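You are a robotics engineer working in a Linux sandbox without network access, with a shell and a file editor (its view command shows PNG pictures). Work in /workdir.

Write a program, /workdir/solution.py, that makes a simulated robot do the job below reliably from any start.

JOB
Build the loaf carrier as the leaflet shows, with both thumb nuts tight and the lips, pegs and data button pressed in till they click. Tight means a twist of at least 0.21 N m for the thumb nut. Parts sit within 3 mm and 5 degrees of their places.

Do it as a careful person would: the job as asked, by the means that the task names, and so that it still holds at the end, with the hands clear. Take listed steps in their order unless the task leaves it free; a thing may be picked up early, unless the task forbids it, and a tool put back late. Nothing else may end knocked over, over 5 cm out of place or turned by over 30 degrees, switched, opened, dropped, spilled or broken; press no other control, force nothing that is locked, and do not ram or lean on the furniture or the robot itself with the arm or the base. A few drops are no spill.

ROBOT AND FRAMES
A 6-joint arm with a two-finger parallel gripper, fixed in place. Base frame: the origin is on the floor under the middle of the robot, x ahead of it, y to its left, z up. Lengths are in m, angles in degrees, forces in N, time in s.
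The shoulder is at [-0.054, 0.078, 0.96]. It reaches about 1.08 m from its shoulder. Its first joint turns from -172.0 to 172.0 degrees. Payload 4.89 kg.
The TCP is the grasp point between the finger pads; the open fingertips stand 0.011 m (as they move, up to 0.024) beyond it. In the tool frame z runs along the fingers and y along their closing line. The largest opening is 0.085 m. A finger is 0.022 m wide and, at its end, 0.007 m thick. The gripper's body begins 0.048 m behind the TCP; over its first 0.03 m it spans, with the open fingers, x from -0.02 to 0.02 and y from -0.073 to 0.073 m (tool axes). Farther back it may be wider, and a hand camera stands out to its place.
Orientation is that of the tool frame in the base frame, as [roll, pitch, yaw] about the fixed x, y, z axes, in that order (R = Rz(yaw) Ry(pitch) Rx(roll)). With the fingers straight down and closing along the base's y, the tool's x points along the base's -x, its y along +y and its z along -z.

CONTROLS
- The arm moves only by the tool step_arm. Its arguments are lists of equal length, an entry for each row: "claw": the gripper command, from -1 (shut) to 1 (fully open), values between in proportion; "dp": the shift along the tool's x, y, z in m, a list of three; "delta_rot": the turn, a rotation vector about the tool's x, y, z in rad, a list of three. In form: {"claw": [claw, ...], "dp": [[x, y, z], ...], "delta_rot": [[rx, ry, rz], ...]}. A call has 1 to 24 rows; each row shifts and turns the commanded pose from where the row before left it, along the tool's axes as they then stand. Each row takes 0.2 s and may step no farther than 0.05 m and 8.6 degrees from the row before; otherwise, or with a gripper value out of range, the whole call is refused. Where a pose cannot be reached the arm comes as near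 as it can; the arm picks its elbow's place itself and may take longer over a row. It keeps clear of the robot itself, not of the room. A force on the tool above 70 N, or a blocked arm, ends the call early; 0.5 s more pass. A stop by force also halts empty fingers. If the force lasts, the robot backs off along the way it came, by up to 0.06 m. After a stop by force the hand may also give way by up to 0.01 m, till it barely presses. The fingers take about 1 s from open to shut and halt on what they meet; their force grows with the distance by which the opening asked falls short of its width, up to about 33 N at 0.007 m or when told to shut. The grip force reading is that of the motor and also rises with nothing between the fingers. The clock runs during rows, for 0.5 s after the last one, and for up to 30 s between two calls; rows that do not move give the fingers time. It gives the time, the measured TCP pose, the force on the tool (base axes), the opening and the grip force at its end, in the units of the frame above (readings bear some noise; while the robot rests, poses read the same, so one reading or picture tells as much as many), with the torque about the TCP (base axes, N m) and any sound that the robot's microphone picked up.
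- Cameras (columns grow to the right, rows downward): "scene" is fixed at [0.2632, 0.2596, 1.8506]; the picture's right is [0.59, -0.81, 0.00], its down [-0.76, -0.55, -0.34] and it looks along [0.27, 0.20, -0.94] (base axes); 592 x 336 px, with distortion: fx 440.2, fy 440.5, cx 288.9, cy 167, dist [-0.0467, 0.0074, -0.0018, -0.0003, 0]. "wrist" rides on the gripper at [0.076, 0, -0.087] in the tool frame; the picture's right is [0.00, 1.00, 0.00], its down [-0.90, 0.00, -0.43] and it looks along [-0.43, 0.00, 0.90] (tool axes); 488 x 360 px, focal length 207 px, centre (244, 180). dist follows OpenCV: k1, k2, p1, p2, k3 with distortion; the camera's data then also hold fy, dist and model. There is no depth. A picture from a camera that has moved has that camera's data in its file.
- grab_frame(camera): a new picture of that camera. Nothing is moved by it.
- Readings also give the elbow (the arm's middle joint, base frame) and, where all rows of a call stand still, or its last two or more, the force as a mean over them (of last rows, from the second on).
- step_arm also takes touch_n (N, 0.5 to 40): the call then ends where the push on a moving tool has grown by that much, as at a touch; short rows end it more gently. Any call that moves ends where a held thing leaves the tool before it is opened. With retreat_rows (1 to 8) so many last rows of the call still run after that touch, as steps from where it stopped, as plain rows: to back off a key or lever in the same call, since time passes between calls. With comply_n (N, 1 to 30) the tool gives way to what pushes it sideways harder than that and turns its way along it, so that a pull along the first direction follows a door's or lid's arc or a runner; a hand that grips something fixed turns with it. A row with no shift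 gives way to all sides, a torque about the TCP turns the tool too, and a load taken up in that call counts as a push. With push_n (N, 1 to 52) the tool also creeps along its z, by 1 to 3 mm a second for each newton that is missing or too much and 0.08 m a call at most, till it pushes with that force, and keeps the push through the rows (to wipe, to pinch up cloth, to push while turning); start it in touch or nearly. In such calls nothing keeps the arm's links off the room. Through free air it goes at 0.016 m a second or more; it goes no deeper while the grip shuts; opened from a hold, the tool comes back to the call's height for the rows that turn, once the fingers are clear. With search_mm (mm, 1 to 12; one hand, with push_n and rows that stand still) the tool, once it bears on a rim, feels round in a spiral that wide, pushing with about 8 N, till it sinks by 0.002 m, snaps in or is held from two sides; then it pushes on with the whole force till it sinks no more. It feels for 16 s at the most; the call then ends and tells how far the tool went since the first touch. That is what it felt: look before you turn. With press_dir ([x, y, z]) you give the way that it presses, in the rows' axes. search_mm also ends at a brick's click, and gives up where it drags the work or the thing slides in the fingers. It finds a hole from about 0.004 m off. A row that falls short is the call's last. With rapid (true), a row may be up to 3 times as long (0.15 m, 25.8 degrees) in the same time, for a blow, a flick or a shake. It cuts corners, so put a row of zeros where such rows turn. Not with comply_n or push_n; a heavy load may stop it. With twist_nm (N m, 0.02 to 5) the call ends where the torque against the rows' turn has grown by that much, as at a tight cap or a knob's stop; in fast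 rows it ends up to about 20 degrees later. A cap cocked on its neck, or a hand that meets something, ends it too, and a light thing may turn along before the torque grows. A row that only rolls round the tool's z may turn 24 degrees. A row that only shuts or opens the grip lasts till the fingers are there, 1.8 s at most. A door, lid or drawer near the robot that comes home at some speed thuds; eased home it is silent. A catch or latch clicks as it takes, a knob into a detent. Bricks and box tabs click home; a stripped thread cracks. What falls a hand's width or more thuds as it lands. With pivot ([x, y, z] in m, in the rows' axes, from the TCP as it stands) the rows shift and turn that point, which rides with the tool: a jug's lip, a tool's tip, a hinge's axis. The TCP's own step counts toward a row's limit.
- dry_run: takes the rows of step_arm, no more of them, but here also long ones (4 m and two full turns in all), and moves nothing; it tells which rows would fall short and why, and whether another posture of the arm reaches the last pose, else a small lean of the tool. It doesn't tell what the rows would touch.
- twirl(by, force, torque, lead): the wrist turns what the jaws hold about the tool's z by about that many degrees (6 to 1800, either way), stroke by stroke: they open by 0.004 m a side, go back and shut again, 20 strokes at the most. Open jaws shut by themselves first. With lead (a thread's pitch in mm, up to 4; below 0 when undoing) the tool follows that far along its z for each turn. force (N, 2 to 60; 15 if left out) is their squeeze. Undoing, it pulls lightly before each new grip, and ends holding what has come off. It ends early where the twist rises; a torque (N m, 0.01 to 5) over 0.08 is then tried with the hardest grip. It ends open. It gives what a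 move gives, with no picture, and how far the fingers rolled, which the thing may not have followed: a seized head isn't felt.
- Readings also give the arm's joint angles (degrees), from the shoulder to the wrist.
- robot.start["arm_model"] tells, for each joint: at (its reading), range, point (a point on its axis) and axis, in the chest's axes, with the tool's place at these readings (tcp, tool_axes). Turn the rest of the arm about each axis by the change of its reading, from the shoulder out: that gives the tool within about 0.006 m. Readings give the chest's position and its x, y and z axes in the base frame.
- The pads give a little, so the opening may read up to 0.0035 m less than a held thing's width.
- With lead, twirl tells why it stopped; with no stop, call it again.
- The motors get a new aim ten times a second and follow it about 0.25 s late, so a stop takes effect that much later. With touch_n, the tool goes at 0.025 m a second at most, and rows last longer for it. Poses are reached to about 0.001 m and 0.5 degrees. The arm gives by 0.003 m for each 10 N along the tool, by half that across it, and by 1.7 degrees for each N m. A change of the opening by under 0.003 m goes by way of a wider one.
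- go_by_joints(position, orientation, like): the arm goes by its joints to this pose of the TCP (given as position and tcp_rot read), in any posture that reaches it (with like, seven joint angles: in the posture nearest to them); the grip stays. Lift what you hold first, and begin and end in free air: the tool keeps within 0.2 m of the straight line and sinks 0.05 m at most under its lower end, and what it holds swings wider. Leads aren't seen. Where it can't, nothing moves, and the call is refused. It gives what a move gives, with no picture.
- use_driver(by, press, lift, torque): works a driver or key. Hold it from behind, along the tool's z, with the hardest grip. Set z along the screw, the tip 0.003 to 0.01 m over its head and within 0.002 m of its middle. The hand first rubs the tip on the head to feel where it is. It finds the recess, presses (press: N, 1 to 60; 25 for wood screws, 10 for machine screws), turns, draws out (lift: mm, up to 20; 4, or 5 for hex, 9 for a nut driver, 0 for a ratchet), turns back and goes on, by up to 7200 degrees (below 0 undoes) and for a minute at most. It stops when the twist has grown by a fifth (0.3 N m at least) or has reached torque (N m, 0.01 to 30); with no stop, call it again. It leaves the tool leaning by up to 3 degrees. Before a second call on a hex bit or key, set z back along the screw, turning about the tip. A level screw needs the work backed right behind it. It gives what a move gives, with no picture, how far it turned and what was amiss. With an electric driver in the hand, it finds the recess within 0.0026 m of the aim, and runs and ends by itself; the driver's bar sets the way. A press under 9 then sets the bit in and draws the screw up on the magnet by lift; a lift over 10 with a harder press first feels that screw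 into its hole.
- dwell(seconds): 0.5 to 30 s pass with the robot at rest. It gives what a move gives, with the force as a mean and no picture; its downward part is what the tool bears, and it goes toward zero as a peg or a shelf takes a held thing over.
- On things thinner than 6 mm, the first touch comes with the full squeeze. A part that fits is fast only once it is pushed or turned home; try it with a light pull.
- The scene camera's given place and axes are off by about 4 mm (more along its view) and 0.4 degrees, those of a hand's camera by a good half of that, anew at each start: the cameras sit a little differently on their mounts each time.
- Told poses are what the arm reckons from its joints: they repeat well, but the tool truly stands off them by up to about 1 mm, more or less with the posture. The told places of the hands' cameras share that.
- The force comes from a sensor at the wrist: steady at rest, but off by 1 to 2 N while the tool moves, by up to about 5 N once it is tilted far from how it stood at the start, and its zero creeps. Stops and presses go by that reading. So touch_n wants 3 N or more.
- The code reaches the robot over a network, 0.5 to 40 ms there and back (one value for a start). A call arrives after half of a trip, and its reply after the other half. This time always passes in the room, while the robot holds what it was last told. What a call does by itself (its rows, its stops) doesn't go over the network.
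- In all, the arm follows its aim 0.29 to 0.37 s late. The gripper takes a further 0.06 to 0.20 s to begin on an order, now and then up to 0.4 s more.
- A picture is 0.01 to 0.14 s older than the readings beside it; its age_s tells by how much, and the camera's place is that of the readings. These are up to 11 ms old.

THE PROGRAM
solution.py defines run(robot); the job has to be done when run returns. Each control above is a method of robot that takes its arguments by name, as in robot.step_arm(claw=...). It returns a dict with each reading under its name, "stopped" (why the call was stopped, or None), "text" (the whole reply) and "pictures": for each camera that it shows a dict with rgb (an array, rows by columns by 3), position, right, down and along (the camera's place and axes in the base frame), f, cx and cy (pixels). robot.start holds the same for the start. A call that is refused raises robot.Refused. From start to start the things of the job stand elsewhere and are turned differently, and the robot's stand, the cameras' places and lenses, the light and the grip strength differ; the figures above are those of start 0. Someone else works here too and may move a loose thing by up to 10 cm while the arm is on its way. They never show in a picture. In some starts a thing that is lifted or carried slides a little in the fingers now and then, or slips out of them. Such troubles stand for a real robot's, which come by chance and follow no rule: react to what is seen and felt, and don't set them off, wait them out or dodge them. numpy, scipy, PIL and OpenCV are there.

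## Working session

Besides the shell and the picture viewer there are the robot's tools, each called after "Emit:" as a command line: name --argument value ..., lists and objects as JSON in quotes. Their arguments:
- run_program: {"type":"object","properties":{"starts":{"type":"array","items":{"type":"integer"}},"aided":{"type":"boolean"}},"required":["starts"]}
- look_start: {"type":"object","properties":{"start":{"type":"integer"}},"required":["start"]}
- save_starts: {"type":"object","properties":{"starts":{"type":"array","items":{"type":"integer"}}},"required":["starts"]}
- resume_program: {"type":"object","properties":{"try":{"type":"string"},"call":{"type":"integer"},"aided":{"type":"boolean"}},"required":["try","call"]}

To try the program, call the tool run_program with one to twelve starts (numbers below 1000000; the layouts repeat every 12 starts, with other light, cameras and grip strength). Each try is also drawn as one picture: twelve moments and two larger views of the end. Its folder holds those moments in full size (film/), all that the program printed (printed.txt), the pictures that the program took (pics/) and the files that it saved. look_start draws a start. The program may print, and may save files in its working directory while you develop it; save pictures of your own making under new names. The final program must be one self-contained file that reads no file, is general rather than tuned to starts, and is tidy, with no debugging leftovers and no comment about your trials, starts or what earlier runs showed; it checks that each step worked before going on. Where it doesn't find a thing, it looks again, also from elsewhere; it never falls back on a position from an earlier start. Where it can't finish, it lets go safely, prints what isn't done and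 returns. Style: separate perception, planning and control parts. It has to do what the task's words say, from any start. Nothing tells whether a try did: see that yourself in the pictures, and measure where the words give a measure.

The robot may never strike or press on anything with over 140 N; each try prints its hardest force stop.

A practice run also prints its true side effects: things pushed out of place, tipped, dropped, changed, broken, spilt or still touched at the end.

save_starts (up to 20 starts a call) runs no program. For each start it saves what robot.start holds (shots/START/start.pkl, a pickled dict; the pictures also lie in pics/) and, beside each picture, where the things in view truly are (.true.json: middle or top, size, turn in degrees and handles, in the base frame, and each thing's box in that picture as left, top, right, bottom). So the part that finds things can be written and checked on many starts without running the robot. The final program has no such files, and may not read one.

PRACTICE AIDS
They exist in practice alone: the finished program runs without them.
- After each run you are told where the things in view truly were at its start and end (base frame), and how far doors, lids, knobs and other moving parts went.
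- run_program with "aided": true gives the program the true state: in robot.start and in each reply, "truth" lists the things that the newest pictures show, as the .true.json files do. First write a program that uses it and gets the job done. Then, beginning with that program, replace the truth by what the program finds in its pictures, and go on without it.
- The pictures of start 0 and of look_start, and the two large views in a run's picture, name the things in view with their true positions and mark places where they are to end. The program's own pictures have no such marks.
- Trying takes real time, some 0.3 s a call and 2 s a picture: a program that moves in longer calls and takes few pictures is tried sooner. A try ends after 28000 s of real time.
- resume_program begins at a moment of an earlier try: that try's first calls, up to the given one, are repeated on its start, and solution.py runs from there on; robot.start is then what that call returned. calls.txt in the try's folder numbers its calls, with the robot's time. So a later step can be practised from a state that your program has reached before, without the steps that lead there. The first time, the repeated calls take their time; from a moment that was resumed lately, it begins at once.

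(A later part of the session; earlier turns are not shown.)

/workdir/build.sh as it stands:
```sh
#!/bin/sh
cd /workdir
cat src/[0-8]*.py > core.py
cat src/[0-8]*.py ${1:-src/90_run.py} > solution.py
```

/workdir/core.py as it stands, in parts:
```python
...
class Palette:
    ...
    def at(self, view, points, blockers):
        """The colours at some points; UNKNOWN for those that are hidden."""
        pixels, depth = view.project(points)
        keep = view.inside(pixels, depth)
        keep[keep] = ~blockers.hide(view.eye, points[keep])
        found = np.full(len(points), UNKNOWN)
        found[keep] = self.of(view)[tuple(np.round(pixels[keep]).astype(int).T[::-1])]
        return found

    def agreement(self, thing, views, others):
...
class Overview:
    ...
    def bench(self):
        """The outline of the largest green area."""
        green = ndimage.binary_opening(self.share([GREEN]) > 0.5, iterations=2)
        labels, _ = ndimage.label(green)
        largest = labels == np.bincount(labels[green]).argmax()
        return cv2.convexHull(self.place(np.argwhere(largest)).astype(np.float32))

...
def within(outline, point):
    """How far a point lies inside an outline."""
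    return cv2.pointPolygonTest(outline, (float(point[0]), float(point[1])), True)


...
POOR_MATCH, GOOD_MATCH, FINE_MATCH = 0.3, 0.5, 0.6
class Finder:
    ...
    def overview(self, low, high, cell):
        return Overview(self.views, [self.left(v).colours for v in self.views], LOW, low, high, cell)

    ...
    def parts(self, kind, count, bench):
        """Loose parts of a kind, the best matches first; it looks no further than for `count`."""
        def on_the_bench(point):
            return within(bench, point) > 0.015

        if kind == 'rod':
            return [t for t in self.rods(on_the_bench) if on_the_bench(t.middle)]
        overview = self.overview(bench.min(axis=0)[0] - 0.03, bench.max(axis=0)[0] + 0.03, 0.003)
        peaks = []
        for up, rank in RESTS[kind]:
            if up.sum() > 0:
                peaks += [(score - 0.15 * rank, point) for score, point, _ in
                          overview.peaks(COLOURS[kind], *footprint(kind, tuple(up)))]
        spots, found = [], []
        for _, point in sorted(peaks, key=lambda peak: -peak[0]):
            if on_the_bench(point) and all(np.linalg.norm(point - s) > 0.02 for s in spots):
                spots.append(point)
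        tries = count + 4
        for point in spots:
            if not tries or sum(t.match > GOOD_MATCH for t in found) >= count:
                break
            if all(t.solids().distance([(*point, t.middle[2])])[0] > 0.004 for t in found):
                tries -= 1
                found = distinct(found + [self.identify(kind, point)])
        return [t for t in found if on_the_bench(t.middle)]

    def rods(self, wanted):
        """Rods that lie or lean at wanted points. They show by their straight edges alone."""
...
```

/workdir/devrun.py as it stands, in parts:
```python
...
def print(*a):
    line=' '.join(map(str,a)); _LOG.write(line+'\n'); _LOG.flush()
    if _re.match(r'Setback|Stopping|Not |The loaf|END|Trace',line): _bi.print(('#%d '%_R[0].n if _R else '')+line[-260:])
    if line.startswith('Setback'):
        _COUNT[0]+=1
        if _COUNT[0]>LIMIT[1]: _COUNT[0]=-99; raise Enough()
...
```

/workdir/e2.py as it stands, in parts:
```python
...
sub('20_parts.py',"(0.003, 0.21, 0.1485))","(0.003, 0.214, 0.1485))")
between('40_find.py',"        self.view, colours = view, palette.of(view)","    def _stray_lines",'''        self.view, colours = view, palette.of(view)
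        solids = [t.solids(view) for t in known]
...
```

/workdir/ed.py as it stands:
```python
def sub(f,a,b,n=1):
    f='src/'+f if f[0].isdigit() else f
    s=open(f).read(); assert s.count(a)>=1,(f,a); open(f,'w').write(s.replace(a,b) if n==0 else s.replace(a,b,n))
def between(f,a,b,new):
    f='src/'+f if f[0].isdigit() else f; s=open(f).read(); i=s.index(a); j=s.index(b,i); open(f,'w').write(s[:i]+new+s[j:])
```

```bash
cd /workdir; cat src/75_hand.py
```

```text
# ======================================================================
# Control, part 2: fitting a held part by feel
# ======================================================================

GIVE = 3000.0           # N/m; how the arm gives along the tool
PROBES = {'peg': (7, 20), 'button': (7, 20), 'rail': (8, 14), 'end plate': (7, 12, 17)}
ON_THREAD = 0.0105      # a nut that stands lower than this is past the end of its rod
RAIL_BLOCKED = 0.33     # N m about the TCP when one end of the rail bears on a tie rod
PAST_THREAD = 0.112     # an end plate that stands lower than this is on the plain part of its rod


def pecks(pitch, count):
    """Offsets on a honeycomb, nearest first; the first coordinate is the less certain one."""
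    points = [(i + j / 2, 0.866 * j) for i in range(-5, 6) for j in range(-3, 4)]
    return pitch * np.array(sorted(points, key=lambda p: np.hypot(p[0] / 1.5, p[1]))[:count])


class Fitter:
    """Brings a held part down to its seat; `seat` is the tool's pose once it is there."""

    def __init__(self, arm, thing, seat, entry):
        self.arm, self.thing, self.seat, self.entry = arm, thing, seat, entry
        self.goal = seat @ thing.grip
        self.slack = 0.0025 if thing.kind == 'rail' else 0.004
        self.hindered = False

    @property
    def height(self):
        return self.arm.tool[2, 3] - self.seat[2, 3]

    def _trouble(self, what):
        return Trouble(f'the {self.thing.kind} {what}', self.goal[:3, 3])

    def lower(self, height, force, step=0.002):
        """Goes down to a height over the seat, or till it pushes with a force."""
        return self.arm.straight(self.arm.level_with(self.seat[2, 3] + height), step, touch_n=force)

    def push(self, height=0.0, step=0.002):
        """Pushes down with rising forces. Tells whether the part has got to a height."""
        for force in PROBES.get(self.thing.kind, (7, 10)):
            self.lower(height - 0.003 - force / GIVE, force, step)
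            if self.height < height + self.slack:
                return True
        self.hindered = True
        return False

    def work_in(self, height=0.0, step=0.002):
        """Pushes down to a height, feeling round for the hole wherever the part bears on a rim."""
        last = np.inf
        while not self.push(height, step):
            if self.height > last - 0.002:
                raise self._trouble('does not go in')
            last = self.height
            self.arm.search()

    def peck(self, starts, attempt):
        """Makes an attempt from one pose after the other, till one of them works."""
        arm = self.arm
        for i, start in enumerate(starts):
            if i:
                arm.straight(arm.level_with(start[2, 3]), 0.006)
                arm.straight(start)
            if attempt():
                return
        raise self._trouble('does not go in')

    def line_up(self, tool):
        self.arm.straight(tool, 0.004, touch_n=7)
        if self.arm.tool[2, 3] > tool[2, 3] + 0.003:
            raise self._trouble('meets something too early')
        self.arm.settle(tool)

    def set_down(self):
        """Stands the part on a flat surface."""
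        self.line_up(shifted(self.seat, 0.01 * Z))
        self.lower(-0.012, 4)

    def insert(self):
        kind = self.thing.kind
        if kind == 'rail':
            self.thread_rail()
        else:
            self.line_up(shifted(self.seat, (self.entry + 0.005) * Z))
        if kind == 'nut':
            across = unit(self.arm.aim[:3, 0] * (1, 1, 0))
            self.peck([shifted(self.arm.aim, a * across + b * np.cross(Z, across))
                       for a, b in pecks(0.0012, 9)], self.roll_on)
        elif self.entry == TIE_TOP:
            self.thread_plate()
        else:
            self.work_in()

    def click(self):
        """Presses ever harder till the part clicks. Tells whether it has."""
        for force in (15, 25, 33):
            if 'snap' not in self.arm.heard:
                self.lower(-0.003 - force / GIVE, force)
        return 'snap' in self.arm.heard

    def roll_on(self):
        """Rolls a nut, pushing lightly, till it sinks to where the thread takes it."""
        arm = self.arm
        self.lower(0.003, 4)
        axis = apply(arm.aim, self.thing.grip[:3, 3])
        arm.run([turned(arm.aim, Z, -8 * k, axis) for k in range(1, 12)], push_n=5)
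        return self.height < ON_THREAD

    def thread_plate(self):
        """Puts an end plate over its tie rod, slides it down and swings it on to the dowel."""
        self.work_in(PAST_THREAD)
        self.work_in(DOWEL_HEIGHT + 0.01, 0.005)
        rod, start = apply(self.goal, (FENCE_X, 0, 0)), self.arm.level_with(self.seat[2, 3] + 0.02)
        self.peck([turned(start, Z, swing, rod) for swing in (0, 0.8, -0.8, 1.6, -1.6, 2.6, -2.6)],
                  self.push)

    def thread_rail(self):
        """Puts the rail over the tie rods, one end after the other. An end that bears on
        its rod shows as a torque, long before the force is large enough to be felt."""
        arm, across, along = self.arm, self.goal[:3, 0], self.goal[:3, 1]
        end = apply(self.goal, (0, END_Y, 0))

        def slanted(tool, drop):
            return turned(tool, across, np.degrees(drop / (2 * END_Y)), end + self.entry * Z)

        def sinks(pose_at):
            free, start = arm.torque @ across, arm.aim
            for depth in (0.003, 0.005, 0.007, 0.009):
                arm.run([pose_at(start, depth)])
                if abs(arm.torque @ across - free) > RAIL_BLOCKED:
                    return False
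            return True

        self.line_up(slanted(shifted(self.seat, (self.entry + 0.003) * Z), -0.009))
        self.peck([shifted(arm.aim, a * across + b * along) for a, b in pecks(0.0009, 23)],
                  lambda: sinks(lambda tool, depth: shifted(tool, -depth * Z)))
        self.peck([shifted(turned(arm.aim, Z, np.degrees(a / (2 * END_Y)), end), 0.4 * b * along)
                   for a, b in pecks(0.0009, 23)], lambda: sinks(slanted))


# ======================================================================
# Control, part 3: taking, carrying and fastening parts
# ======================================================================

TIGHT = 0.3             # N m
NUT_OPENING = 0.048


class Hand:
    """Moves about the scene and works on it, checking each step."""

    def __init__(self, arm, eyes, planner, scene):
        self.arm, self.eyes, self.planner, self.scene = arm, eyes, planner, scene
        self.load = self.grip = self.site = None
        self.tries = 0

    def space(self, opening=None):
        return self.planner.space(self.arm.opening if opening is None else opening, self.load)

    def go(self, goal, opening=None):
        """Goes to a pose round all that is known, opening or shutting empty fingers meanwhile."""
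        arm, space = self.arm, self.space(opening)
        if opening is not None and space.clearance(arm.aim, 0.005) < 0.004:
            self.rise()
        path = space.route(arm.aim, goal)
        if path is None:
            self.rise()
            path = space.route(arm.aim, goal)
        if path is None:
            raise Trouble('there is no free way')
        if opening is not None:
            arm.order_opening(opening)
        if arm.follow(path):
            raise Trouble('the arm was stopped on its way', arm.tool[:3, 3])
        arm.resync()

    def rise(self, by=0.05, step=0.012):
        self.arm.straight(self.space().climb(self.arm.aim, by)[-1], step, rest=1)

    def back_off(self):
        self.arm.aim = self.arm.tool
        self.arm.straight(backed(self.arm.aim), 0.012, rest=2)

    def close_on(self, tool, width, name, slack=0.003):
        """Comes in along the fingers and shuts them on something of a given width."""
        arm, opening = self.arm, self.arm.opening
        arm.straight(backed(tool, 0.034))
        arm.straight(tool, 0.005, touch_n=8)
        fault = 'out of reach or blocked' if gap(arm.tool, tool)[0] > 0.003 else None
        if not fault:
            arm.set_opening(0.0)
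            fault = None if -0.004 < arm.opening - width < slack else 'not between the fingers'
        if fault:
            arm.set_opening(opening)
            self.back_off()
            raise Trouble(f'the {name} is {fault}', tool[:3, 3])

    # ---- carrying -------------------------------------------------------

    def carry(self, move):
        self.take(move.thing, move.pick, move.hold)
        self.deliver(move.site)

    def take(self, thing, pick, hold):
        arm, eyes = self.arm, self.eyes
        thing.T = thing.T @ pick.spin
        relative = inverse(thing.T) @ pick.tool
        self.go(backed(pick.tool), pick.opening)
        view = eyes.look()
        if eyes.shows(view, thing) and eyes.track(thing, [view]) < thing.doubt:
            thing.doubt -= 0.15
            raise Trouble(f'the {thing.kind} does not look as expected', thing.middle)
        thing.failed.add(id(hold))
        skew = angle_between(relative[:3, 1], hold.tool[:3, 1])
        self.close_on(thing.T @ relative, hold.width, thing.kind, 0.003 + 0.0006 * skew)
        thing.grip = aligned(inverse(arm.tool) @ thing.T, hold)
        self.load, self.grip, self.site, self.tries = thing, Grip(thing, self.scene.things), None, 0
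        arm.held = min(hold.width, arm.opening)
        arm.straight(shifted(arm.aim, PULL_OUT * Z), 0.006, rest=2)
        for _ in range(4):
            if arm.opening > hold.width + 0.002:        # still held askew by its slot
                self.grip.touched = True
                self.rise(0.01, 0.003)
        self.grip.update(eyes.look())

    def deliver(self, site):
        """Puts the held part on one of a site's goals and lets it go."""
        arm, thing, self.site = self.arm, self.load, site
        drop = self.hover(site)
        goal = frame_of(site) @ drop.goal @ drop.spin
        fitter = Fitter(arm, thing, goal @ inverse(thing.grip), site.entry)
        mounting, arm.heard, clicked = site.base is self.scene.floor, '', False
        try:
            fitter.insert() if site.entry else fitter.set_down()
            if mounting and thing.kind in SNAPS:
                clicked = fitter.click()
                if not clicked and not self.tries and fitter.height < 0.001:
                    raise Trouble(f'the {thing.kind} does not click', goal[:3, 3])
            elif fitter.hindered:
                self.check_grip(goal)
        except Trouble:
            arm.held, self.grip.touched = None, True
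            arm.straight(arm.level_with(fitter.seat[2, 3] + site.entry + HOVER), 0.008)
            raise
        self.let_go(goal)
        if mounting:
            self.scene.mount(thing, drop.goal, clicked)
        if mounting and thing.kind == 'nut':
            return self.tighten(thing)
        self.back_off()
        if mounting:
            self.check_seat(thing)
        elif self.eyes.track(thing, [self.eyes.look()]) < GOOD_MATCH:
            raise Trouble(f'the {thing.kind} is not seen as it was put', thing.middle)

    def way_down(self, site):
        """How the part, as it is held now, can be put on one of a site's goals; or None."""
        return self.planner.drop(self.load, self.load.grip, self.arm.opening, site, slack=0.002)

    def hover(self, site):
        """Holds the part over its goal, and looks at both till they are as expected."""
        thing, eyes = self.load, self.eyes
        for _ in range(4):
            drop = self.way_down(site)
            if drop is None:
                raise Trouble(f'the {thing.kind} cannot be put down as it is held')

            def over():
                seat = frame_of(site) @ drop.goal @ drop.spin @ inverse(thing.grip)
                return shifted(seat, (site.entry + HOVER) * Z)

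            self.go(over())
            view = eyes.look()
            self.grip.update(view)
            if site.base is self.scene.floor:
                self.check_floor(view, thing.shape.solids.moved(site.base.T @ drop.goal))
            distance, angle = gap(over(), self.arm.tool)
            if distance < 0.006 and angle < 3:
                return drop
        raise Trouble(f'the {thing.kind} keeps moving in the fingers')

    def let_go(self, at):
        self.arm.set_opening(self.arm.opening + 2 * RELEASE)
        self.arm.aim = self.arm.tool
        self.load.T, self.load.grip, self.load.failed = at, None, set()
        self.load = None

    def put_down(self, point):
        """Lowers the part as it is held over a point of the bench, and lets go at the touch."""
        arm, thing = self.arm, self.load
        R = turn(Z, heading(point - self.planner.chain.base[:2]) - heading(-arm.aim[:3, 0]))
        R = R @ arm.aim[:3, :3]
        low = thing.shape.extent(R @ thing.grip[:3, :3])[0][2] + (R @ thing.grip[:3, 3])[2]
        self.go(pose((*point, BENCH_Z + 0.06 - min(low, -0.03)), R))
        arm.straight(arm.level_with(BENCH_Z), 0.004, touch_n=4)
        self.let_go(arm.tool @ thing.grip)
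        self.back_off()
        raise Trouble(f'the {thing.kind} has been put down unsteadily', thing.middle)

    def take_stock(self):
        """After a setback: finds out whether the part is still held, and strikes it off if not."""
        arm = self.arm
        if self.load:
            arm.held = None
            arm.run([arm.aim] * 3)
            if arm.opening > 0.004:
                arm.held = arm.opening
            else:
                self.scene.things.remove(self.load)
                self.load = None
        arm.resync()

    # ---- checking and fastening -----------------------------------------

    def check_grip(self, goal):
        """Makes sure that the held part has gone in, and has not just slid in the fingers."""
        self.grip.touched = True
        self.grip.update(self.eyes.look())
        distance, angle = gap(self.arm.tool @ self.load.grip, goal)
        if distance > 0.006 or angle > 5:
            raise Trouble(f'the {self.load.kind} has slid in the fingers', goal[:3, 3])

    def check_floor(self, view, focus=None):
        if self.eyes.track_floor([view], focus=focus) < FLOOR_MATCH:
            raise Trouble('the floor is not where it was', self.scene.floor.p)

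    def height_of(self, thing):
        """How far a mounted part stands over its seat."""
        view = self.eyes.look()
        self.check_floor(view)
        height = self.eyes.height(thing, [view])
        if height is None:
            raise Trouble(f'the {thing.kind} is not seen in its place', thing.middle)
        return height

    def check_seat(self, thing):
        if self.height_of(thing) > SEATED and thing.kind not in SNAPS:
            thing.fast = False

    def fasten(self, thing):
        if thing.kind == 'nut':
            above = self.planner.over_nut(shifted(thing.T, 0.007 * Z))
            self.go(backed(above), NUT_OPENING)
            self.tighten(thing)
        else:
            self.press(thing)

    def press(self, thing):
        """Presses a part home with the shut fingertips. If it will not go, it counts as loose."""
        arm = self.arm
        top = apply(thing.T, (0, 0, thing.shape.skin[:, 2].max()))
        tool = self.planner.reach_for(top + 0.008 * Z, 0.0, 0.0, (0, 15, 30), without=[thing])
        if tool is None:
            raise Trouble(f'the {thing.kind} cannot be pressed')
        self.go(shifted(tool, 0.03 * Z), 0.0)
        arm.heard, force = '', 38 if thing.kind in SNAPS else 12
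        arm.straight(shifted(tool, -(0.011 + force / GIVE) * Z), 0.003, touch_n=force)
        arm.straight(shifted(tool, 0.04 * Z), rest=2)
        height = self.height_of(thing)
        thing.fast = 'snap' in arm.heard or height < (SEATED / 2 if thing.kind in SNAPS else SEATED)
        if not thing.fast:
            thing.place, thing.T = None, shifted(thing.T, height * Z)

    def tighten(self, nut):
        """Screws a nut down from its rod's end till the twist rises and it sits on the rail."""
        arm, tight = self.arm, False
        arm.set_opening(NUT_OPENING)
        try:
            for _ in range(8):
                height = self.height_of(nut)
                if tight and height < SEATED:
                    nut.fast = True
                    return
                tool = self.planner.over_nut(shifted(nut.T, height * Z), heading(-arm.aim[:3, 0]))
                if gap(arm.tool, tool)[0] > 0.01 and arm.straight(backed(tool, 0.004), 0.005, touch_n=8):
                    break
                arm.settle(tool)
                if tight:
                    arm.twirl(-270, 2 * TIGHT)
                tight = arm.twirl(1800, TIGHT)
            raise Trouble('the nut does not get tight', nut.middle)
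        finally:
            last_joint = np.degrees(self.planner.chain.joints(arm.aim)[0][0, 5])
            arm.straight(turned(backed(arm.aim), Z, 0.15 * last_joint), rest=1)

    def pull_floor(self, drag):
        """Takes the floor by a tie rod and slides it over the bench."""
        arm, floor = self.arm, self.scene.floor
        tool = self.planner.pull(self.scene, drag.rod, drag.shift)
        if tool is None:
            raise Trouble('the tie rod cannot be taken')
        relative = inverse(floor.T) @ tool
        self.go(backed(tool), ROD_OPENING)
        self.check_floor(self.eyes.look())
        self.close_on(floor.T @ relative, 0.008, 'tie rod')
        before = arm.tool[:3, 3]
        arm.straight(shifted(arm.aim, drag.shift), 0.004, touch_n=35)
        *_, after = dragged(floor.T, drag.rod, (arm.tool[:3, 3] - before) * (1, 1, 0))
        self.scene.set_floor(after)
        arm.set_opening(ROD_OPENING)
        self.back_off()
```

```bash
cd /workdir; cat > e1.py <<'E'
from ed import *
between('40_find.py',"        def on_the_bench(point):","        overview = self.overview(bench.min",'''        if kind == 'rod':
            found = self.rods(lambda point: within(bench, point) > 0.012)
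        else:
            found = self._by_colour(kind, count, bench)
        return [t for t in found if t.match > GOOD_MATCH or within(bench, t.middle) > 0.015]

    def _by_colour(self, kind, count, bench):
''')
sub('40_find.py',"if on_the_bench(point) and all(","if within(bench, point) > -0.003 and all(")
sub('40_find.py',"""        return [t for t in found if on_the_bench(t.middle)]
""","""        return found
""")
E
python3 e1.py; ./build.sh devrun.py; (python3 t10.py 16 14 > /tmp/a.txt 2>&1 &  python3 t10.py 20 22 > /tmp/b.txt 2>&1; wait); cat /tmp/a.txt /tmp/b.txt; python3 - <<'E'
import pickle,numpy as np
from core import *
exec(open('oracle.txt').read())
for s in range(12,24):
    b=pickle.load(open(f'/tmp/all{s}.pkl','rb'))[2]
    print(s,[round(1000*within(b,l[:2])) for l in LIPS[s%12]],[round(1000*within(b,l)) for l in SMALL[s%12]])
E
```

```text
16 19s min 0.64 | l 0.90 z8 t0 | l 0.88 z8 t0 | l 0.86 z7 t0 | n 0.80 z9 t0 | n 0.78 z9 t0 | p 0.77 z18 t0 | p 0.76 z18 t0 | b 0.86 z11 t0
14 17s min 0.62 | l 0.86 z8 t0 | l 0.82 z8 t0 | l 0.81 z8 t0 | n 0.79 z9 t0 | n 0.71 z9 t0 | p 0.75 z17 t0 | p 0.73 z17 t0 | b 0.80 z12 t0
20 20s min 0.67 | l 0.88 z8 t0 | l 0.86 z8 t0 | l 0.62 z8 t0 | n 0.75 z25 t0 | n 0.60 z10 t180 | p 0.72 z18 t0 | p 0.68 z18 t0 | b 0.83 z11 t0
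22 18s min 0.63 | l 0.86 z7 t0 | l 0.83 z8 t0 | l 0.81 z7 t0 | n 0.74 z10 t19 | n 0.69 z9 t0 | p 0.68 z18 t0 | p 0.63 z18 t0 | b 0.81 z12 t0
12 [23, 110, 143] [344, 47, 233, 127, 321]
13 [148, 252, 325] [289, 149, 325, 138, 354]
14 [119, 239, 291] [179, 23, 24, 39, 177]
15 [158, 319, 124] [114, 18, 302, 211, 184]
16 [156, 144, 270] [185, 39, 12, 13, 58]
17 [146, 170, 250] [131, 122, 231, 45, 222]
18 [298, 311, 140] [37, 67, 319, 215, 157]
19 [157, 31, 123] [313, 275, 126, 125, 323]
20 [134, 18, 139] [143, 66, 355, 152, 11]
21 [326, 132, 25] [343, 286, 32, 24, 54]
22 [28, 149, 29] [124, 25, 215, 148, 128]
23 [170, 132, 199] [201, 191, 310, 120, 51]
```

```bash
cd /workdir; cat src/20_parts.py; cat t25.py; cat x3.py
```

```text
# ======================================================================
# Parts: their shapes and their places on the carrier floor
# ======================================================================
# The floor's frame lies in the middle of its top face, x toward the fence, z up.

BENCH_Z = 0.74
PLATE = 0.016                       # thickness of the floor and of the racks
REST_HEIGHT = 0.012
FENCE_X, LIP_X, SLOT_X, DOWEL_X = 0.046, -0.057, -0.004, -0.044
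END_Y, SLOT_Y, LIP_Y, PIN_Y = 0.196, 0.064, 0.128, 0.034
ROD_YS = (0.16, 0.096, 0.032, -0.032, -0.096, -0.16)
RAIL_Z, RAIL_TOP, TIE_TOP = 0.116, 0.124, 0.141
PIN_HEIGHT, DOWEL_HEIGHT, TIP_LENGTH, STUB = 0.011, 0.016, 0.011, 0.007
NUT_BOSS, NUT_HEIGHT, ROD_RADIUS = 0.007, 0.019, 0.006
PITCH = 1.25                        # mm


def floor_shape():
    s = Shape().box((-0.066, -0.204, -PLATE), (0.066, 0.204, 0), 0.006)
    for y in ROD_YS:
        s.hole(FENCE_X, y, 0, 0.0042)
    for side in (-1, 1):
        s.loop([(SLOT_X + a * 0.0254, side * SLOT_Y + b * 0.0054, 0)
                for a, b in ((-1, -1), (1, -1), (1, 1), (-1, 1))])
        s.cylinder(FENCE_X, side * END_Y, 0, TIE_TOP, 0.004, rims=(False, True))
        s.cylinder(DOWEL_X, side * END_Y, 0, DOWEL_HEIGHT, 0.003, rims=(False, True))
        for y in (-LIP_Y, 0, LIP_Y):
            s.cylinder(LIP_X, y + side * PIN_Y, 0, PIN_HEIGHT, 0.0025, rims=(False, False))
    return s


def lip_shape():
    s = Shape().box((-0.007, -0.048, 0), (0.007, 0.048, 0.016))
    for y, z in itertools.product((-PIN_Y, PIN_Y), (0, 0.016)):
        s.hole(0, y, z, 0.0027)
    return s


def divider_shape():
    half = [(0.025, -0.011), (0.025, 0), (0.04, 0), (0.04, 0.062), (0.028, 0.074)]
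    corners = half + [(-x, z) for x, z in reversed(half)]
    s = Shape().prism([(x, -0.005, z) for x, z in corners], (0, 0.01, 0))
    s.block((-0.04, -0.005, 0), (0.04, 0.005, 0.062))
    s.block((-0.028, -0.005, -0.0), (0.028, 0.005, 0.074))
    s.block((-0.025, -0.005, -0.011), (0.025, 0.005, 0.001))
    for side in (-1, 1):
        s.solid(pose((side * 0.028, 0, 0.062), turn(Y, 45)), (0.00848, 0.005, 0.00848))
    return s


def end_plate_shape():
    corners = [(-0.066, 0), (0.066, 0), (0.066, 0.116), (-0.022, 0.116), (-0.022, 0.076),
               (-0.066, 0.076)]
    s = Shape().prism([(x, -0.008, z) for x, z in corners], (0, 0.016, 0))
    s.block((-0.066, -0.008, 0), (0.066, 0.008, 0.076))
    s.block((-0.022, -0.008, 0), (0.066, 0.008, 0.116))
    for z in (0, 0.116):
        s.hole(FENCE_X, 0, z, 0.0044)
    for z in (0, 0.076):
        s.hole(DOWEL_X, 0, z, 0.0034)
    return s


def rod_shape():
    s = Shape().cylinder(0, 0, 0, RAIL_Z, ROD_RADIUS)
    s.cylinder(0, 0, RAIL_Z, RAIL_Z + 0.007, 0.004, rims=(True, False))
    s.cylinder(0, 0, -0.007, 0, 0.004, rims=(False, True))
    for z in (-TIP_LENGTH, RAIL_Z + TIP_LENGTH):
        s.circle(0, 0, z, 0.002)
    return s.solid(pose((0, 0, RAIL_Z / 2)), (0.002, 0.002, RAIL_Z / 2 + TIP_LENGTH), True)


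def rail_shape():
    s = Shape().box((-0.02, -0.204, 0), (0.02, 0.204, 0.008), 0.006)
    holes = [(y, 0.00465) for y in ROD_YS + (-END_Y, END_Y)]
    for y, r in holes + [(-SLOT_Y, 0.00415), (SLOT_Y, 0.00415), (0, 0.00565)]:
        s.hole(0, y, 0.008, r)
    return s


def nut_shape():
    s = Shape().cylinder(0, 0, NUT_BOSS, NUT_HEIGHT, 0.0158)
    s.cylinder(0, 0, 0, NUT_BOSS + 0.001, 0.008, rims=(True, False))
    return s.hole(0, 0, NUT_HEIGHT, 0.0039).hole(0, 0, 0, 0.0039)


def peg_shape():
    s = Shape().cylinder(0, 0, -STUB, 0.001, 0.003, rims=(False, False))
    s.cylinder(0, 0, 0, 0.004, 0.01).cylinder(0, 0, 0.003, 0.015, 0.0064, rims=(False, False))
    s.cylinder(0, 0, 0.014, 0.025, 0.01).circle(0, 0, 0.028, 0.007)
    return s.solid(pose((0, 0, 0.0265)), (0.007, 0.007, 0.0015), True)


def button_shape():
    s = Shape().cylinder(0, 0, -STUB, 0.001, 0.0045, rims=(False, False))
    s.cylinder(0, 0, 0, 0.0143, 0.012).circle(0, 0, 0.016, 0.0105)
    return s.solid(pose((0, 0, 0.015)), (0.0105, 0.0105, 0.001), True)


def plate_rack_shape():
    return Shape().box((-0.152, -0.075, -PLATE), (0.152, 0.075, 0), 0.006)


def rod_rack_shape():
    s = Shape().box((-0.13, -0.082, -PLATE), (0.13, 0.082, 0), 0.006)
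    return s.hole(-0.03, -0.058, 0, 0.0042).hole(-0.03, 0, 0, 0.0057).hole(-0.03, 0.058, 0, 0.0042)


def rest_shape():
    s = Shape().block((-0.006, -0.125, -0.012), (0.006, 0.125, -0.004))
    for y in (-0.128, 0.128):
        s.box((-0.031, y - 0.005, -0.012), (0.031, y + 0.005, 0))
    return s


def leaflet_shape():
    """The leaflet leans back on a stand; the frame lies in the middle of its lower edge."""
    lean = turn(Y, 30)
    s = Shape().loop([lean @ (0, y, z) for y, z in
                      ((-0.21, 0), (0.21, 0), (0.21, 0.297), (-0.21, 0.297))], 0.01)
    s.solid(pose(lean @ (0.003, 0, 0.1485), lean), (0.003, 0.214, 0.1485))
    return s.block((0.008, -0.216, 0), (0.19, 0.216, 0.005))


SHAPES = {'floor': floor_shape(), 'lip': lip_shape(), 'divider': divider_shape(),
          'end plate': end_plate_shape(), 'rod': rod_shape(), 'rail': rail_shape(),
          'nut': nut_shape(), 'peg': peg_shape(), 'button': button_shape(),
          'plate rack': plate_rack_shape(), 'rod rack': rod_rack_shape(),
          'rest': rest_shape(), 'leaflet': leaflet_shape()}

BENCH = Shape().block((-1, -2, BENCH_Z - 0.5), (2, 2, BENCH_Z)).solids

STOCK = {'plate rack': [(kind, (x, y, z)) for kind, x, z in
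                        (('divider', -0.096, 0), ('end plate', 0.074, -0.012)) for y in (-0.04, 0.04)],
         'rod rack': [('rod', (x, y, 0)) for x in (0.045, 0.105) for y in (-0.058, 0, 0.058)]}
SLOTS = {'plate rack': STOCK['plate rack'] + [('end plate', (-0.078, 0, 0))],
         'rod rack': STOCK['rod rack'] + [('peg', (-0.03, -0.058, 0)), ('peg', (-0.03, 0.058, 0)),
                                          ('button', (-0.03, 0, 0))]}



def mouths(slots):
    """Thin solids over the slots that some parts stand in."""
    halves = [(0.028 if kind == 'divider' else 0.069, 0.011, 0.001) for kind, _ in slots]
    return Solids([pose((x, y, 0)) for _, (x, y, _) in slots], halves, [False] * len(slots))


SLOT_MOUTHS = {'floor': mouths([('divider', (SLOT_X, y, 0)) for y in (SLOT_Y, -SLOT_Y)]),
               'plate rack': mouths(STOCK['plate rack'])}

PLACES = {'lip': [(LIP_X, y, 0) for y in (LIP_Y, 0, -LIP_Y)],
          'divider': [(SLOT_X, y, 0) for y in (SLOT_Y, -SLOT_Y)],
          'end plate': [(0, y, 0) for y in (END_Y, -END_Y)],
          'rod': [(FENCE_X, y, 0) for y in ROD_YS],
          'rail': [(FENCE_X, 0, RAIL_Z)],
          'nut': [(FENCE_X, y, RAIL_TOP) for y in (END_Y, -END_Y)],
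          'button': [(FENCE_X, 0, RAIL_TOP)],
          'peg': [(FENCE_X, y, RAIL_TOP) for y in (SLOT_Y, -SLOT_Y)]}

# The height above its place at which a part first meets what it goes into or over.
ENTRY = {'lip': PIN_HEIGHT, 'divider': 0.011, 'end plate': TIE_TOP, 'rod': TIP_LENGTH,
         'rail': TIE_TOP - RAIL_Z, 'nut': TIE_TOP - RAIL_TOP, 'peg': STUB, 'button': STUB}

STUBBY = ('nut', 'peg', 'button')
ROUND = ('rod',) + STUBBY
SNAPS = ('lip', 'peg', 'button')

# The ways in which a part can rest, as the upward direction in its own frame. They are
# ranked by the number of quarter turns in the hand that it takes to set the part upright.
RESTS = {'lip': [(Z, 0), (Y, 1), (-Y, 1), (X, 2)],
         'divider': [(Z, 0), (Y, 1)],
         'end plate': [(Z, 0), (-X, 1), (Y, 2), (-Y, 2)],
         'rod': [(X, 1)],
         'rail': [(Z, 0)],
         'nut': [(Z, 0), (X, 1), (-X, 1), (-Z, 2)],
         'peg': [(Z, 0), (X, 1), (-X, 1), (-Z, 2)],
         'button': [(Z, 0), (X, 1), (-X, 1), (-Z, 2)]}


def resting(kind, up, point, yaw=0.0, level=BENCH_Z):
    """The pose of a part that rests on a level, with its middle over a point."""
    shape, R = SHAPES[kind], turn(Z, yaw) @ rotation_between(up, Z)
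    middle = R @ shape.middle
    return pose((point[0] - middle[0], point[1] - middle[1], level - shape.extent(R)[0][2]), R)


# ---- the hand, in the tool frame --------------------------------------

FULL_OPENING = 0.085
CAMERA_AT = np.array([0.076, 0, -0.087])


def fingertip_z(opening):
    """How far the fingertips stand beyond the TCP; the linkage swings them on an arc."""
    return 0.011 + np.sqrt(0.0575 ** 2 - (opening / 2 - 0.0057) ** 2) - 0.044


def _bar(shape, a, b, half_x, half_thickness):
    """A flat link between two (y, z) points."""
    a, b = np.array((0, *a)), np.array((0, *b))
    along = unit(b - a)
    shape.solid(pose((a + b) / 2, np.stack([X, np.cross(along, X), along], 1)),
                (half_x, half_thickness, np.linalg.norm(b - a) / 2))


@lru_cache(maxsize=64)
def finger_solids(opening):
    s, tip, y = Shape(), fingertip_z(opening), opening / 2
    shut = 1 - opening / FULL_OPENING
    crank = (0.063 - 0.005 * shut ** 2, -0.088 + 0.024 * shut)
    for k in (-1, 1):
        s.block((-0.011, k * y, tip - 0.0375), (0.011, k * (y + 0.0075), tip))
        s.block((-0.008, k * (y + 0.004), tip - 0.045), (0.008, k * (y + 0.0135), tip - 0.007))
        s.block((-0.014, k * (y + 0.002), tip - 0.055), (0.014, k * (y + 0.031), tip - 0.04))
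        _bar(s, (k * 0.013, -0.077), (k * (y + 0.008), tip - 0.044), 0.02, 0.007)
        _bar(s, (k * crank[0], crank[1] - 0.004), (k * (y + 0.025), tip - 0.045), 0.014, 0.007)
        _bar(s, (k * 0.03, -0.083), (k * crank[0], crank[1]), 0.014, 0.008)
    return s.solids


def pads_shape():
    """The edges of the fully open pads that the hand's camera sees."""
    s = Shape()
    for k in (-1, 1):
        face, inner, outer = k * 0.0427, k * 0.044, k * 0.04923
        s.line((0.011, inner, -0.0265), (0.011, inner, 0.007), 0.005)
        s.line((0.011, outer, -0.0265), (0.011, outer, -0.003), 0.005)
        s.line((0.011, inner, -0.0265), (0.011, outer, -0.0265), 0.002)
        s.line((-0.011, face, -0.0265), (-0.011, face, 0.007), 0.005)
        s.line((-0.008, face, 0.011), (0.008, face, 0.011), 0.004)
    return s


def palm_solids():
    s = Shape().solid(pose((0, 0, -0.125)), (0.038, 0.038, 0.03), True)
    s.block((-0.031, -0.042, -0.1), (0.031, 0.042, -0.07))
    s.block((-0.02, -0.028, -0.075), (0.02, 0.028, -0.047))
    s.block((-0.057, -0.022, -0.13), (-0.025, 0.022, -0.084))
    return s.solids


def camera_solids():
    R = turn(Y, -25.5)
    s = Shape().solid(pose((0.0825, 0, -0.1), R), (0.015, 0.022, 0.015))
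    return s.solid(pose((0.058, 0, -0.114), R), (0.025, 0.012, 0.005)).solids


PADS, PALM, CAMERA_BODY = pads_shape(), palm_solids(), camera_solids()


# a dropped part lying at random: is there a way to get it mounted?
from t13 import *
import core
kind=sys.argv[1]; rng=np.random.default_rng(1)
for trial in range(int(sys.argv[2])):
    s=12+trial%12; sc=world(s); c=Chain(start); P=Planner(c,sc.things); S=Strategy(P,sc); log=[]; t0=time.time()
    d=S.drag()
    if d: sc.set_floor(d.poses[-1])
    for k in PLACES:
        for t in sc.loose(k)[(k==kind):][:(rng.integers(len(PLACES[k])) if k==kind else 9)]: sc.mount(t,sc.free_places(k)[0],True)
        if k==kind: break
    t=sc.loose(kind)[0]; home=t.middle[:2]
    while True:
        p=home+(sc.floor.p[:2]-home)*rng.uniform(0,1.1)+rng.normal(0,0.04,2)
        up=RESTS[kind][rng.integers(len(RESTS[kind]))][0]
        lev=levels(p,sc.things)[-1]
        t.T=resting(kind,up,p,rng.uniform(0,360),lev)
        if overlap(t,sc.things)<0.001 and within(sc.bench,p)>0.03: break
    for o in sc.loose(kind):
        if o is not t: sc.things.remove(o)
    tool=pose((0.5,0.3,1.05),facing(0)); head='%d %s up%s lev%.3f fl%s'%(s,p.round(2),up.astype(int),lev,(apply(inverse(sc.floor.T),t.middle)[:2]*1000).round())
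    for n in range(6):
        if t.place is not None: break
        m=S.toward_carrier(kind)
        if not m: log.append('STUCK'); break
        tool=execute(sc,P,tool,m,log)
    print(head,'%.0fs'%(time.time()-t0),' | '.join(log),flush=True)
# forced drops
LIMIT[:]=[2100,30]
def run(robot):
    rng=np.random.default_rng(int(robot.start['pictures']['wrist']['rgb'].sum()))
    plan=list(PLAN); job=[None]
    follow=Arm.follow
    def f(arm,path):
        t=job[0].hand.load
        if t is None or t.kind not in plan or len(path)<15: return follow(arm,path)
        plan.remove(t.kind)
        rows=arm._thinned(path,0.045); k=int(rng.integers(2,min(len(rows),21)+1)); rows=(rows+rows[-1:]*3)[:k+2]
        a=arm._rows(rows); a['claw'][-3:]=[float(np.clip(2*(arm.opening+0.02)/FULL_OPENING-1,-1,1))]*3
        arm._read(arm.robot.step_arm(**a)); arm.aim=rows[-1]
        print('== DROPPED',t.kind,(rows[-1][:3,3]*1000).round(),k,len(rows))
        arm.run([arm.aim]*5)
    Arm.follow=f
    def tighten(h,nut): nut.fast=True; nut.place=shifted(nut.place,0.0*Z); h.arm.set_opening(NUT_OPENING); h.back_off()
    Hand.tighten=tighten
    def what(j):
        job[0]=j; j.scout.survey()
        for kind in PLACES:
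            try: j.mount([kind],inspect=kind=='rod')
            except Impasse as e:
                print('Stopping: skip',e)
                if kind in('end plate','rail'): return
                for p in j.scene.free_places(kind): PLACES[kind].remove(next(q for q in PLACES[kind] if np.allclose(q,p[:3,3])))
            if kind=='lip': j.persist(j.bring_floor_near,6)
    main(robot,what)
PLAN=['lip','divider','rod','rod','nut','button','peg','peg']
```

```bash
cd /workdir; ls runs | tr '\n' ' '; for f in runs/0{17,18,19,20,21,22}*/log.txt; do grep -n -H "held thing left" $f | cut -c1-220; done; cat devrun.py
```

```text
002_start0 003_start0 004_start6 005_start0 005_start1 005_start10 005_start11 005_start2 005_start3 005_start4 005_start5 005_start6 005_start7 005_start8 005_start9 006_start9 007_start7 008_start7 009_start7 010_start7 011_start7 012_start10 013_start10 014_start12 014_start13 014_start14 014_start15 014_start16 014_start17 014_start18 014_start19 014_start20 014_start21 014_start22 014_start23 016_start12 016_start13 016_start14 016_start15 016_start16 016_start17 016_start18 016_start19 016_start20 016_start21 016_start22 016_start23 017_start0 017_start6 017_start7 017_start9 018_start9 019_start9 020_start12 020_start13 020_start14 020_start15 020_start16 020_start17 020_start18 020_start19 020_start20 020_start21 020_start22 020_start23 021_start13 021_start14 021_start20 021_start21 022_start12 022_start15 022_start19 022_start23 runs/020_start22/log.txt:320:  #160 t308 step_16  [461.7 770.1 971. ] [179.8, 44.8, -179.6] F[-2.3, -1.4, -2.2] T[0.11, -0.42, 0.15] w0.0 stopped in row 12: the held thing left the tool; the commanded pose is now the mea
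runs/021_start13/log.txt:830:  #501 t1165 step_24  [ 815.6 -189.4  984.3] [179.9, -44.8, 89.9] F[-1.3, 1.1, 1.5] T[-0.1, -0.19, -0.08] w0.0 stopped in row 9: the held thing left the tool; the commanded pose is now the me
runs/022_start15/log.txt:1205:  #729 t1338 step_1  [759.2 115.6 773.5] [-155.5, -55.4, 79.9] F[0.6, -4.2, -0.5] T[0.23, 0.07, -0.03] w0.0 stopped in row 1: the held thing left the tool; the commanded pose is now the meas
runs/022_start15/log.txt:1252:  #756 t1395 step_6  [775.6 124.6 914.7] [179.9, -49.7, 114.9] F[0.7, -1.8, -0.9] T[0.19, 0.08, -0.03] w0.0 stopped in row 5: the held thing left the tool; the commanded pose is now the meas
runs/022_start19/log.txt:295:  #177 t326 step_1  [529.5 492.2 773.9] [180.0, -0.1, -131.2] F[0.0, 0.3, -0.1] T[-0.03, 0.0, 0.03] w0.0 stopped in row 1: the held thing left the tool; the commanded pose is now the measured
runs/022_start19/log.txt:319:  #192 t361 step_1  [526.7 492.1 774.1] [-180.0, -0.1, 48.7] F[0.5, -0.1, 2.0] T[-0.01, 0.05, 0.01] w0.0 stopped in row 1: the held thing left the tool; the commanded pose is now the measured
runs/022_start19/log.txt:851:  #500 t982 step_24  [667.5  -6.5 940.3] [157.0, 55.3, 144.2] F[-1.3, 1.4, 2.3] T[-0.12, 0.17, -0.16] w0.0 stopped in row 22: the held thing left the tool; the commanded pose is now the measu
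import time as _time, traceback as _tb, pickle as _pk, builtins as _bi, re as _re
_LOG=open('log.txt','w'); _STATES={}; _COUNT=[0]; LIMIT=[1900,10]
class Enough(Exception): pass
def print(*a):
    line=' '.join(map(str,a)); _LOG.write(line+'\n'); _LOG.flush()
    if _re.match(r'Setback|Stopping|Not |The loaf|END|Trace',line): _bi.print(('#%d '%_R[0].n if _R else '')+line[-260:])
    if line.startswith('Setback'):
        _COUNT[0]+=1
        if _COUNT[0]>LIMIT[1]: _COUNT[0]=-99; raise Enough()
_R=[]
def dump(job):
    e=job.hand.eyes
    _STATES[_R[0].n]=dict(things=[(t.kind,t.T,t.place,t.fast) for t in job.scene.things],bench=job.scene.bench,mount=e.mount.error,palette=e.palette.bench,seat=e.seat)
    _pk.dump(_STATES,open('states.pkl','wb'))
np.set_printoptions(suppress=True, linewidth=220)
class Logged:
    def __init__(s, r): s.r, s.start, s.Refused, s.n, s.truth, s.t = r, r.start, r.Refused, 0, r.start.get('truth'), 0
    def __getattr__(s, name):
        def call(**k):
            r = getattr(s.r, name)(**k); s.n += 1
            if r.get('truth') and name == 'grab_frame': s.truth = r['truth']
            if name == 'grab_frame': print('  #%d pic' % s.n); return r
            s.t = r['t']
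            opt = ' '.join('%s=%s' % (a, round(b, 3)) for a, b in k.items() if a not in ('claw', 'dp', 'delta_rot', 'press_dir'))
            st = (r['stopped'] or '').replace("the force on the tool changed by as much as was asked; the commanded pose now lies on the row's line, as far along as the tool got", 'touch')
            ex = ' '.join('%s=%s' % (a, r[a]) for a in ('heard', 'fingers rolled', 'strokes') if a in r)
            if 'out of reach' in r['text']: ex += ' ' + [l for l in r['text'].split('\n') if 'out of reach' in l][0][:200]
            print('  #%d t%.0f %s%s %s %s %s F%s T%s w%.1f %s %s' % (s.n, r['t'], name[:5], len(k.get('dp', '')), opt, (np.array(r['position']) * 1000).round(1), r['tcp_rot'], r['force'], r['torque'], r['width'] * 1000, st, ex))
            return r
        return call
def _show(t):
    T = t.T if t.grip is None else t.grip
    import warnings; warnings.simplefilter('ignore')
    return '%s%s %s %s m%.2f' % (t.kind, '' if t.grip is None else '(hand)', (T[:3, 3] * 1000).round(1), Rotation.from_matrix(T[:3, :3]).as_euler('xyz', True).round(1), t.match)
def _truth(R, t):
    if not R.truth: return ''
    name = {'nut': 'thumb nut'}.get(t.kind, t.kind)
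    L = [e for e in (R.truth['things'] if isinstance(R.truth, dict) else R.truth) if name in e.get('name', '') and 'centre' in e]
    if not L: return ' TRUE none'
    mid = t.middle if t.kind != 'floor' else apply(t.T, (0, 0, 0.0625))
    key = lambda e: np.array(e['centre'])
    e = min(L, key=lambda e: np.linalg.norm(key(e) - mid))
    return ' TRUE-believed %s yaw %s tilt %s' % (((key(e) - mid) * 1000).round(1), e.get('yaw'), e.get('tilt'))
def _patch(cls, name, before=None, after=None):
    f = getattr(cls, name)
    def g(self, *a, **k):
        if before: print(before(self, *a, **k))
        t0 = _time.process_time(); r = f(self, *a, **k); dt = _time.process_time() - t0
        if after: print(after(r, self, *a, **k) + (' (%.1fs)' % dt if dt > 1.5 else ''))
        return r
    setattr(cls, name, g)
def instrument(R):
    _patch(Eyes, 'track', None, lambda r, e, t, *a: ' track ' + _show(t) + _truth(R, t))
    _patch(Eyes, 'track_floor', None, lambda r, e, *a, **k: ' floor %.2f %s' % (r, _show(e.scene.floor)) + _truth(R, e.scene.floor))
    def ih(r, g, v):
        t = g.thing; t.T = t.pose_in(v); return ' hand slid=%s %s' % (r, _show(t)) + _truth(R, t)
    _patch(Grip, 'update', lambda g, v: ' was ' + _show(g.thing), ih)
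    _patch(Eyes, 'height', None, lambda r, e, t, v: ' height %s %s' % (None if r is None else round(r * 1000, 1), _show(t)) + _truth(R, t))
    _patch(Eyes, 'reconsider', None, lambda r, e, t, v: ' reconsidered %s %s' % (t in e.scene.things, _show(t)) + _truth(R, t))
    _patch(Eyes, 'find_missing', None, lambda r, e, *a: ' found ' + ' | '.join(map(_show, r)))
    _patch(Eyes, 'calibrate', None, lambda r, e, v: ' mount %s' % (difference(np.eye(4), e.mount.error) * 1000).round(1))
    _patch(Hand, 'carry', lambda h, m: '== t%.0f #%d CARRY %s -> %s cost %.1f lean %.0f open %.0f' % (R.t, R.n, _show(m.thing), m.site.base.kind if m.site.base else 'bench', m.cost, m.hold.lean, m.pick.opening * 1000))
    for n in ('press', 'tighten'): _patch(Hand, n, lambda h, t, n=n: '== t%.0f #%d %s %s' % (R.t, R.n, n.upper(), _show(t)))
    _patch(Hand, 'pull_floor', lambda h, d: '== t%.0f #%d PULL %s' % (R.t, R.n, (d.shift * 1000).round()))
    _patch(Scout, 'review', lambda h, p: '== t%.0f #%d REVIEW %s' % (R.t, R.n, (np.array(p) * 1000).round()))
    for n in ('search', 'inspect_carrier', 'locate_floor'): _patch(Scout, n, lambda h, *a, n=n: '== t%.0f #%d %s' % (R.t, R.n, n.upper()))
    _patch(Fitter, 'lower', None, lambda r, f, *a: ' left %.1f' % (f.height * 1000))
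    _patch(Arm, 'search', lambda a: ' SEARCH-MM')
    _patch(Fitter, 'roll_on', None, lambda r, f, *a: ' rolled %.1f' % (f.height * 1000))
    _patch(Fitter, 'line_up', None, lambda r, f, T: ' lined %s %.2f' % (((T - f.arm.tool)[:3, 3] * 1000).round(1), gap(T, f.arm.tool)[1]))
def run(robot):
    main(robot, lambda job: job.build())
def main(robot, what):
    R = Logged(robot); _R.append(R); instrument(R)
    job = Job(R)
    adv = Job.advance
    def advance(j, kind):
        if R.t > LIMIT[0]: raise Enough()
        dump(j); return adv(j, kind)
    Job.advance = advance
    try:
        what(job)
    except Enough:
        print('Stopping: dev limit')
    except (Impasse, Trouble, robot.Refused) as trouble:
        print(f'Stopping: {trouble}.')
    except Exception:
        print(_tb.format_exc())
    job.finish()
    print('END t%.0f calls %d' % (R.t, R.n))grep: runs/017*/log.txt: No such file or directory
grep: runs/018*/log.txt: No such file or directory
grep: runs/019*/log.txt: No such file or directory
```

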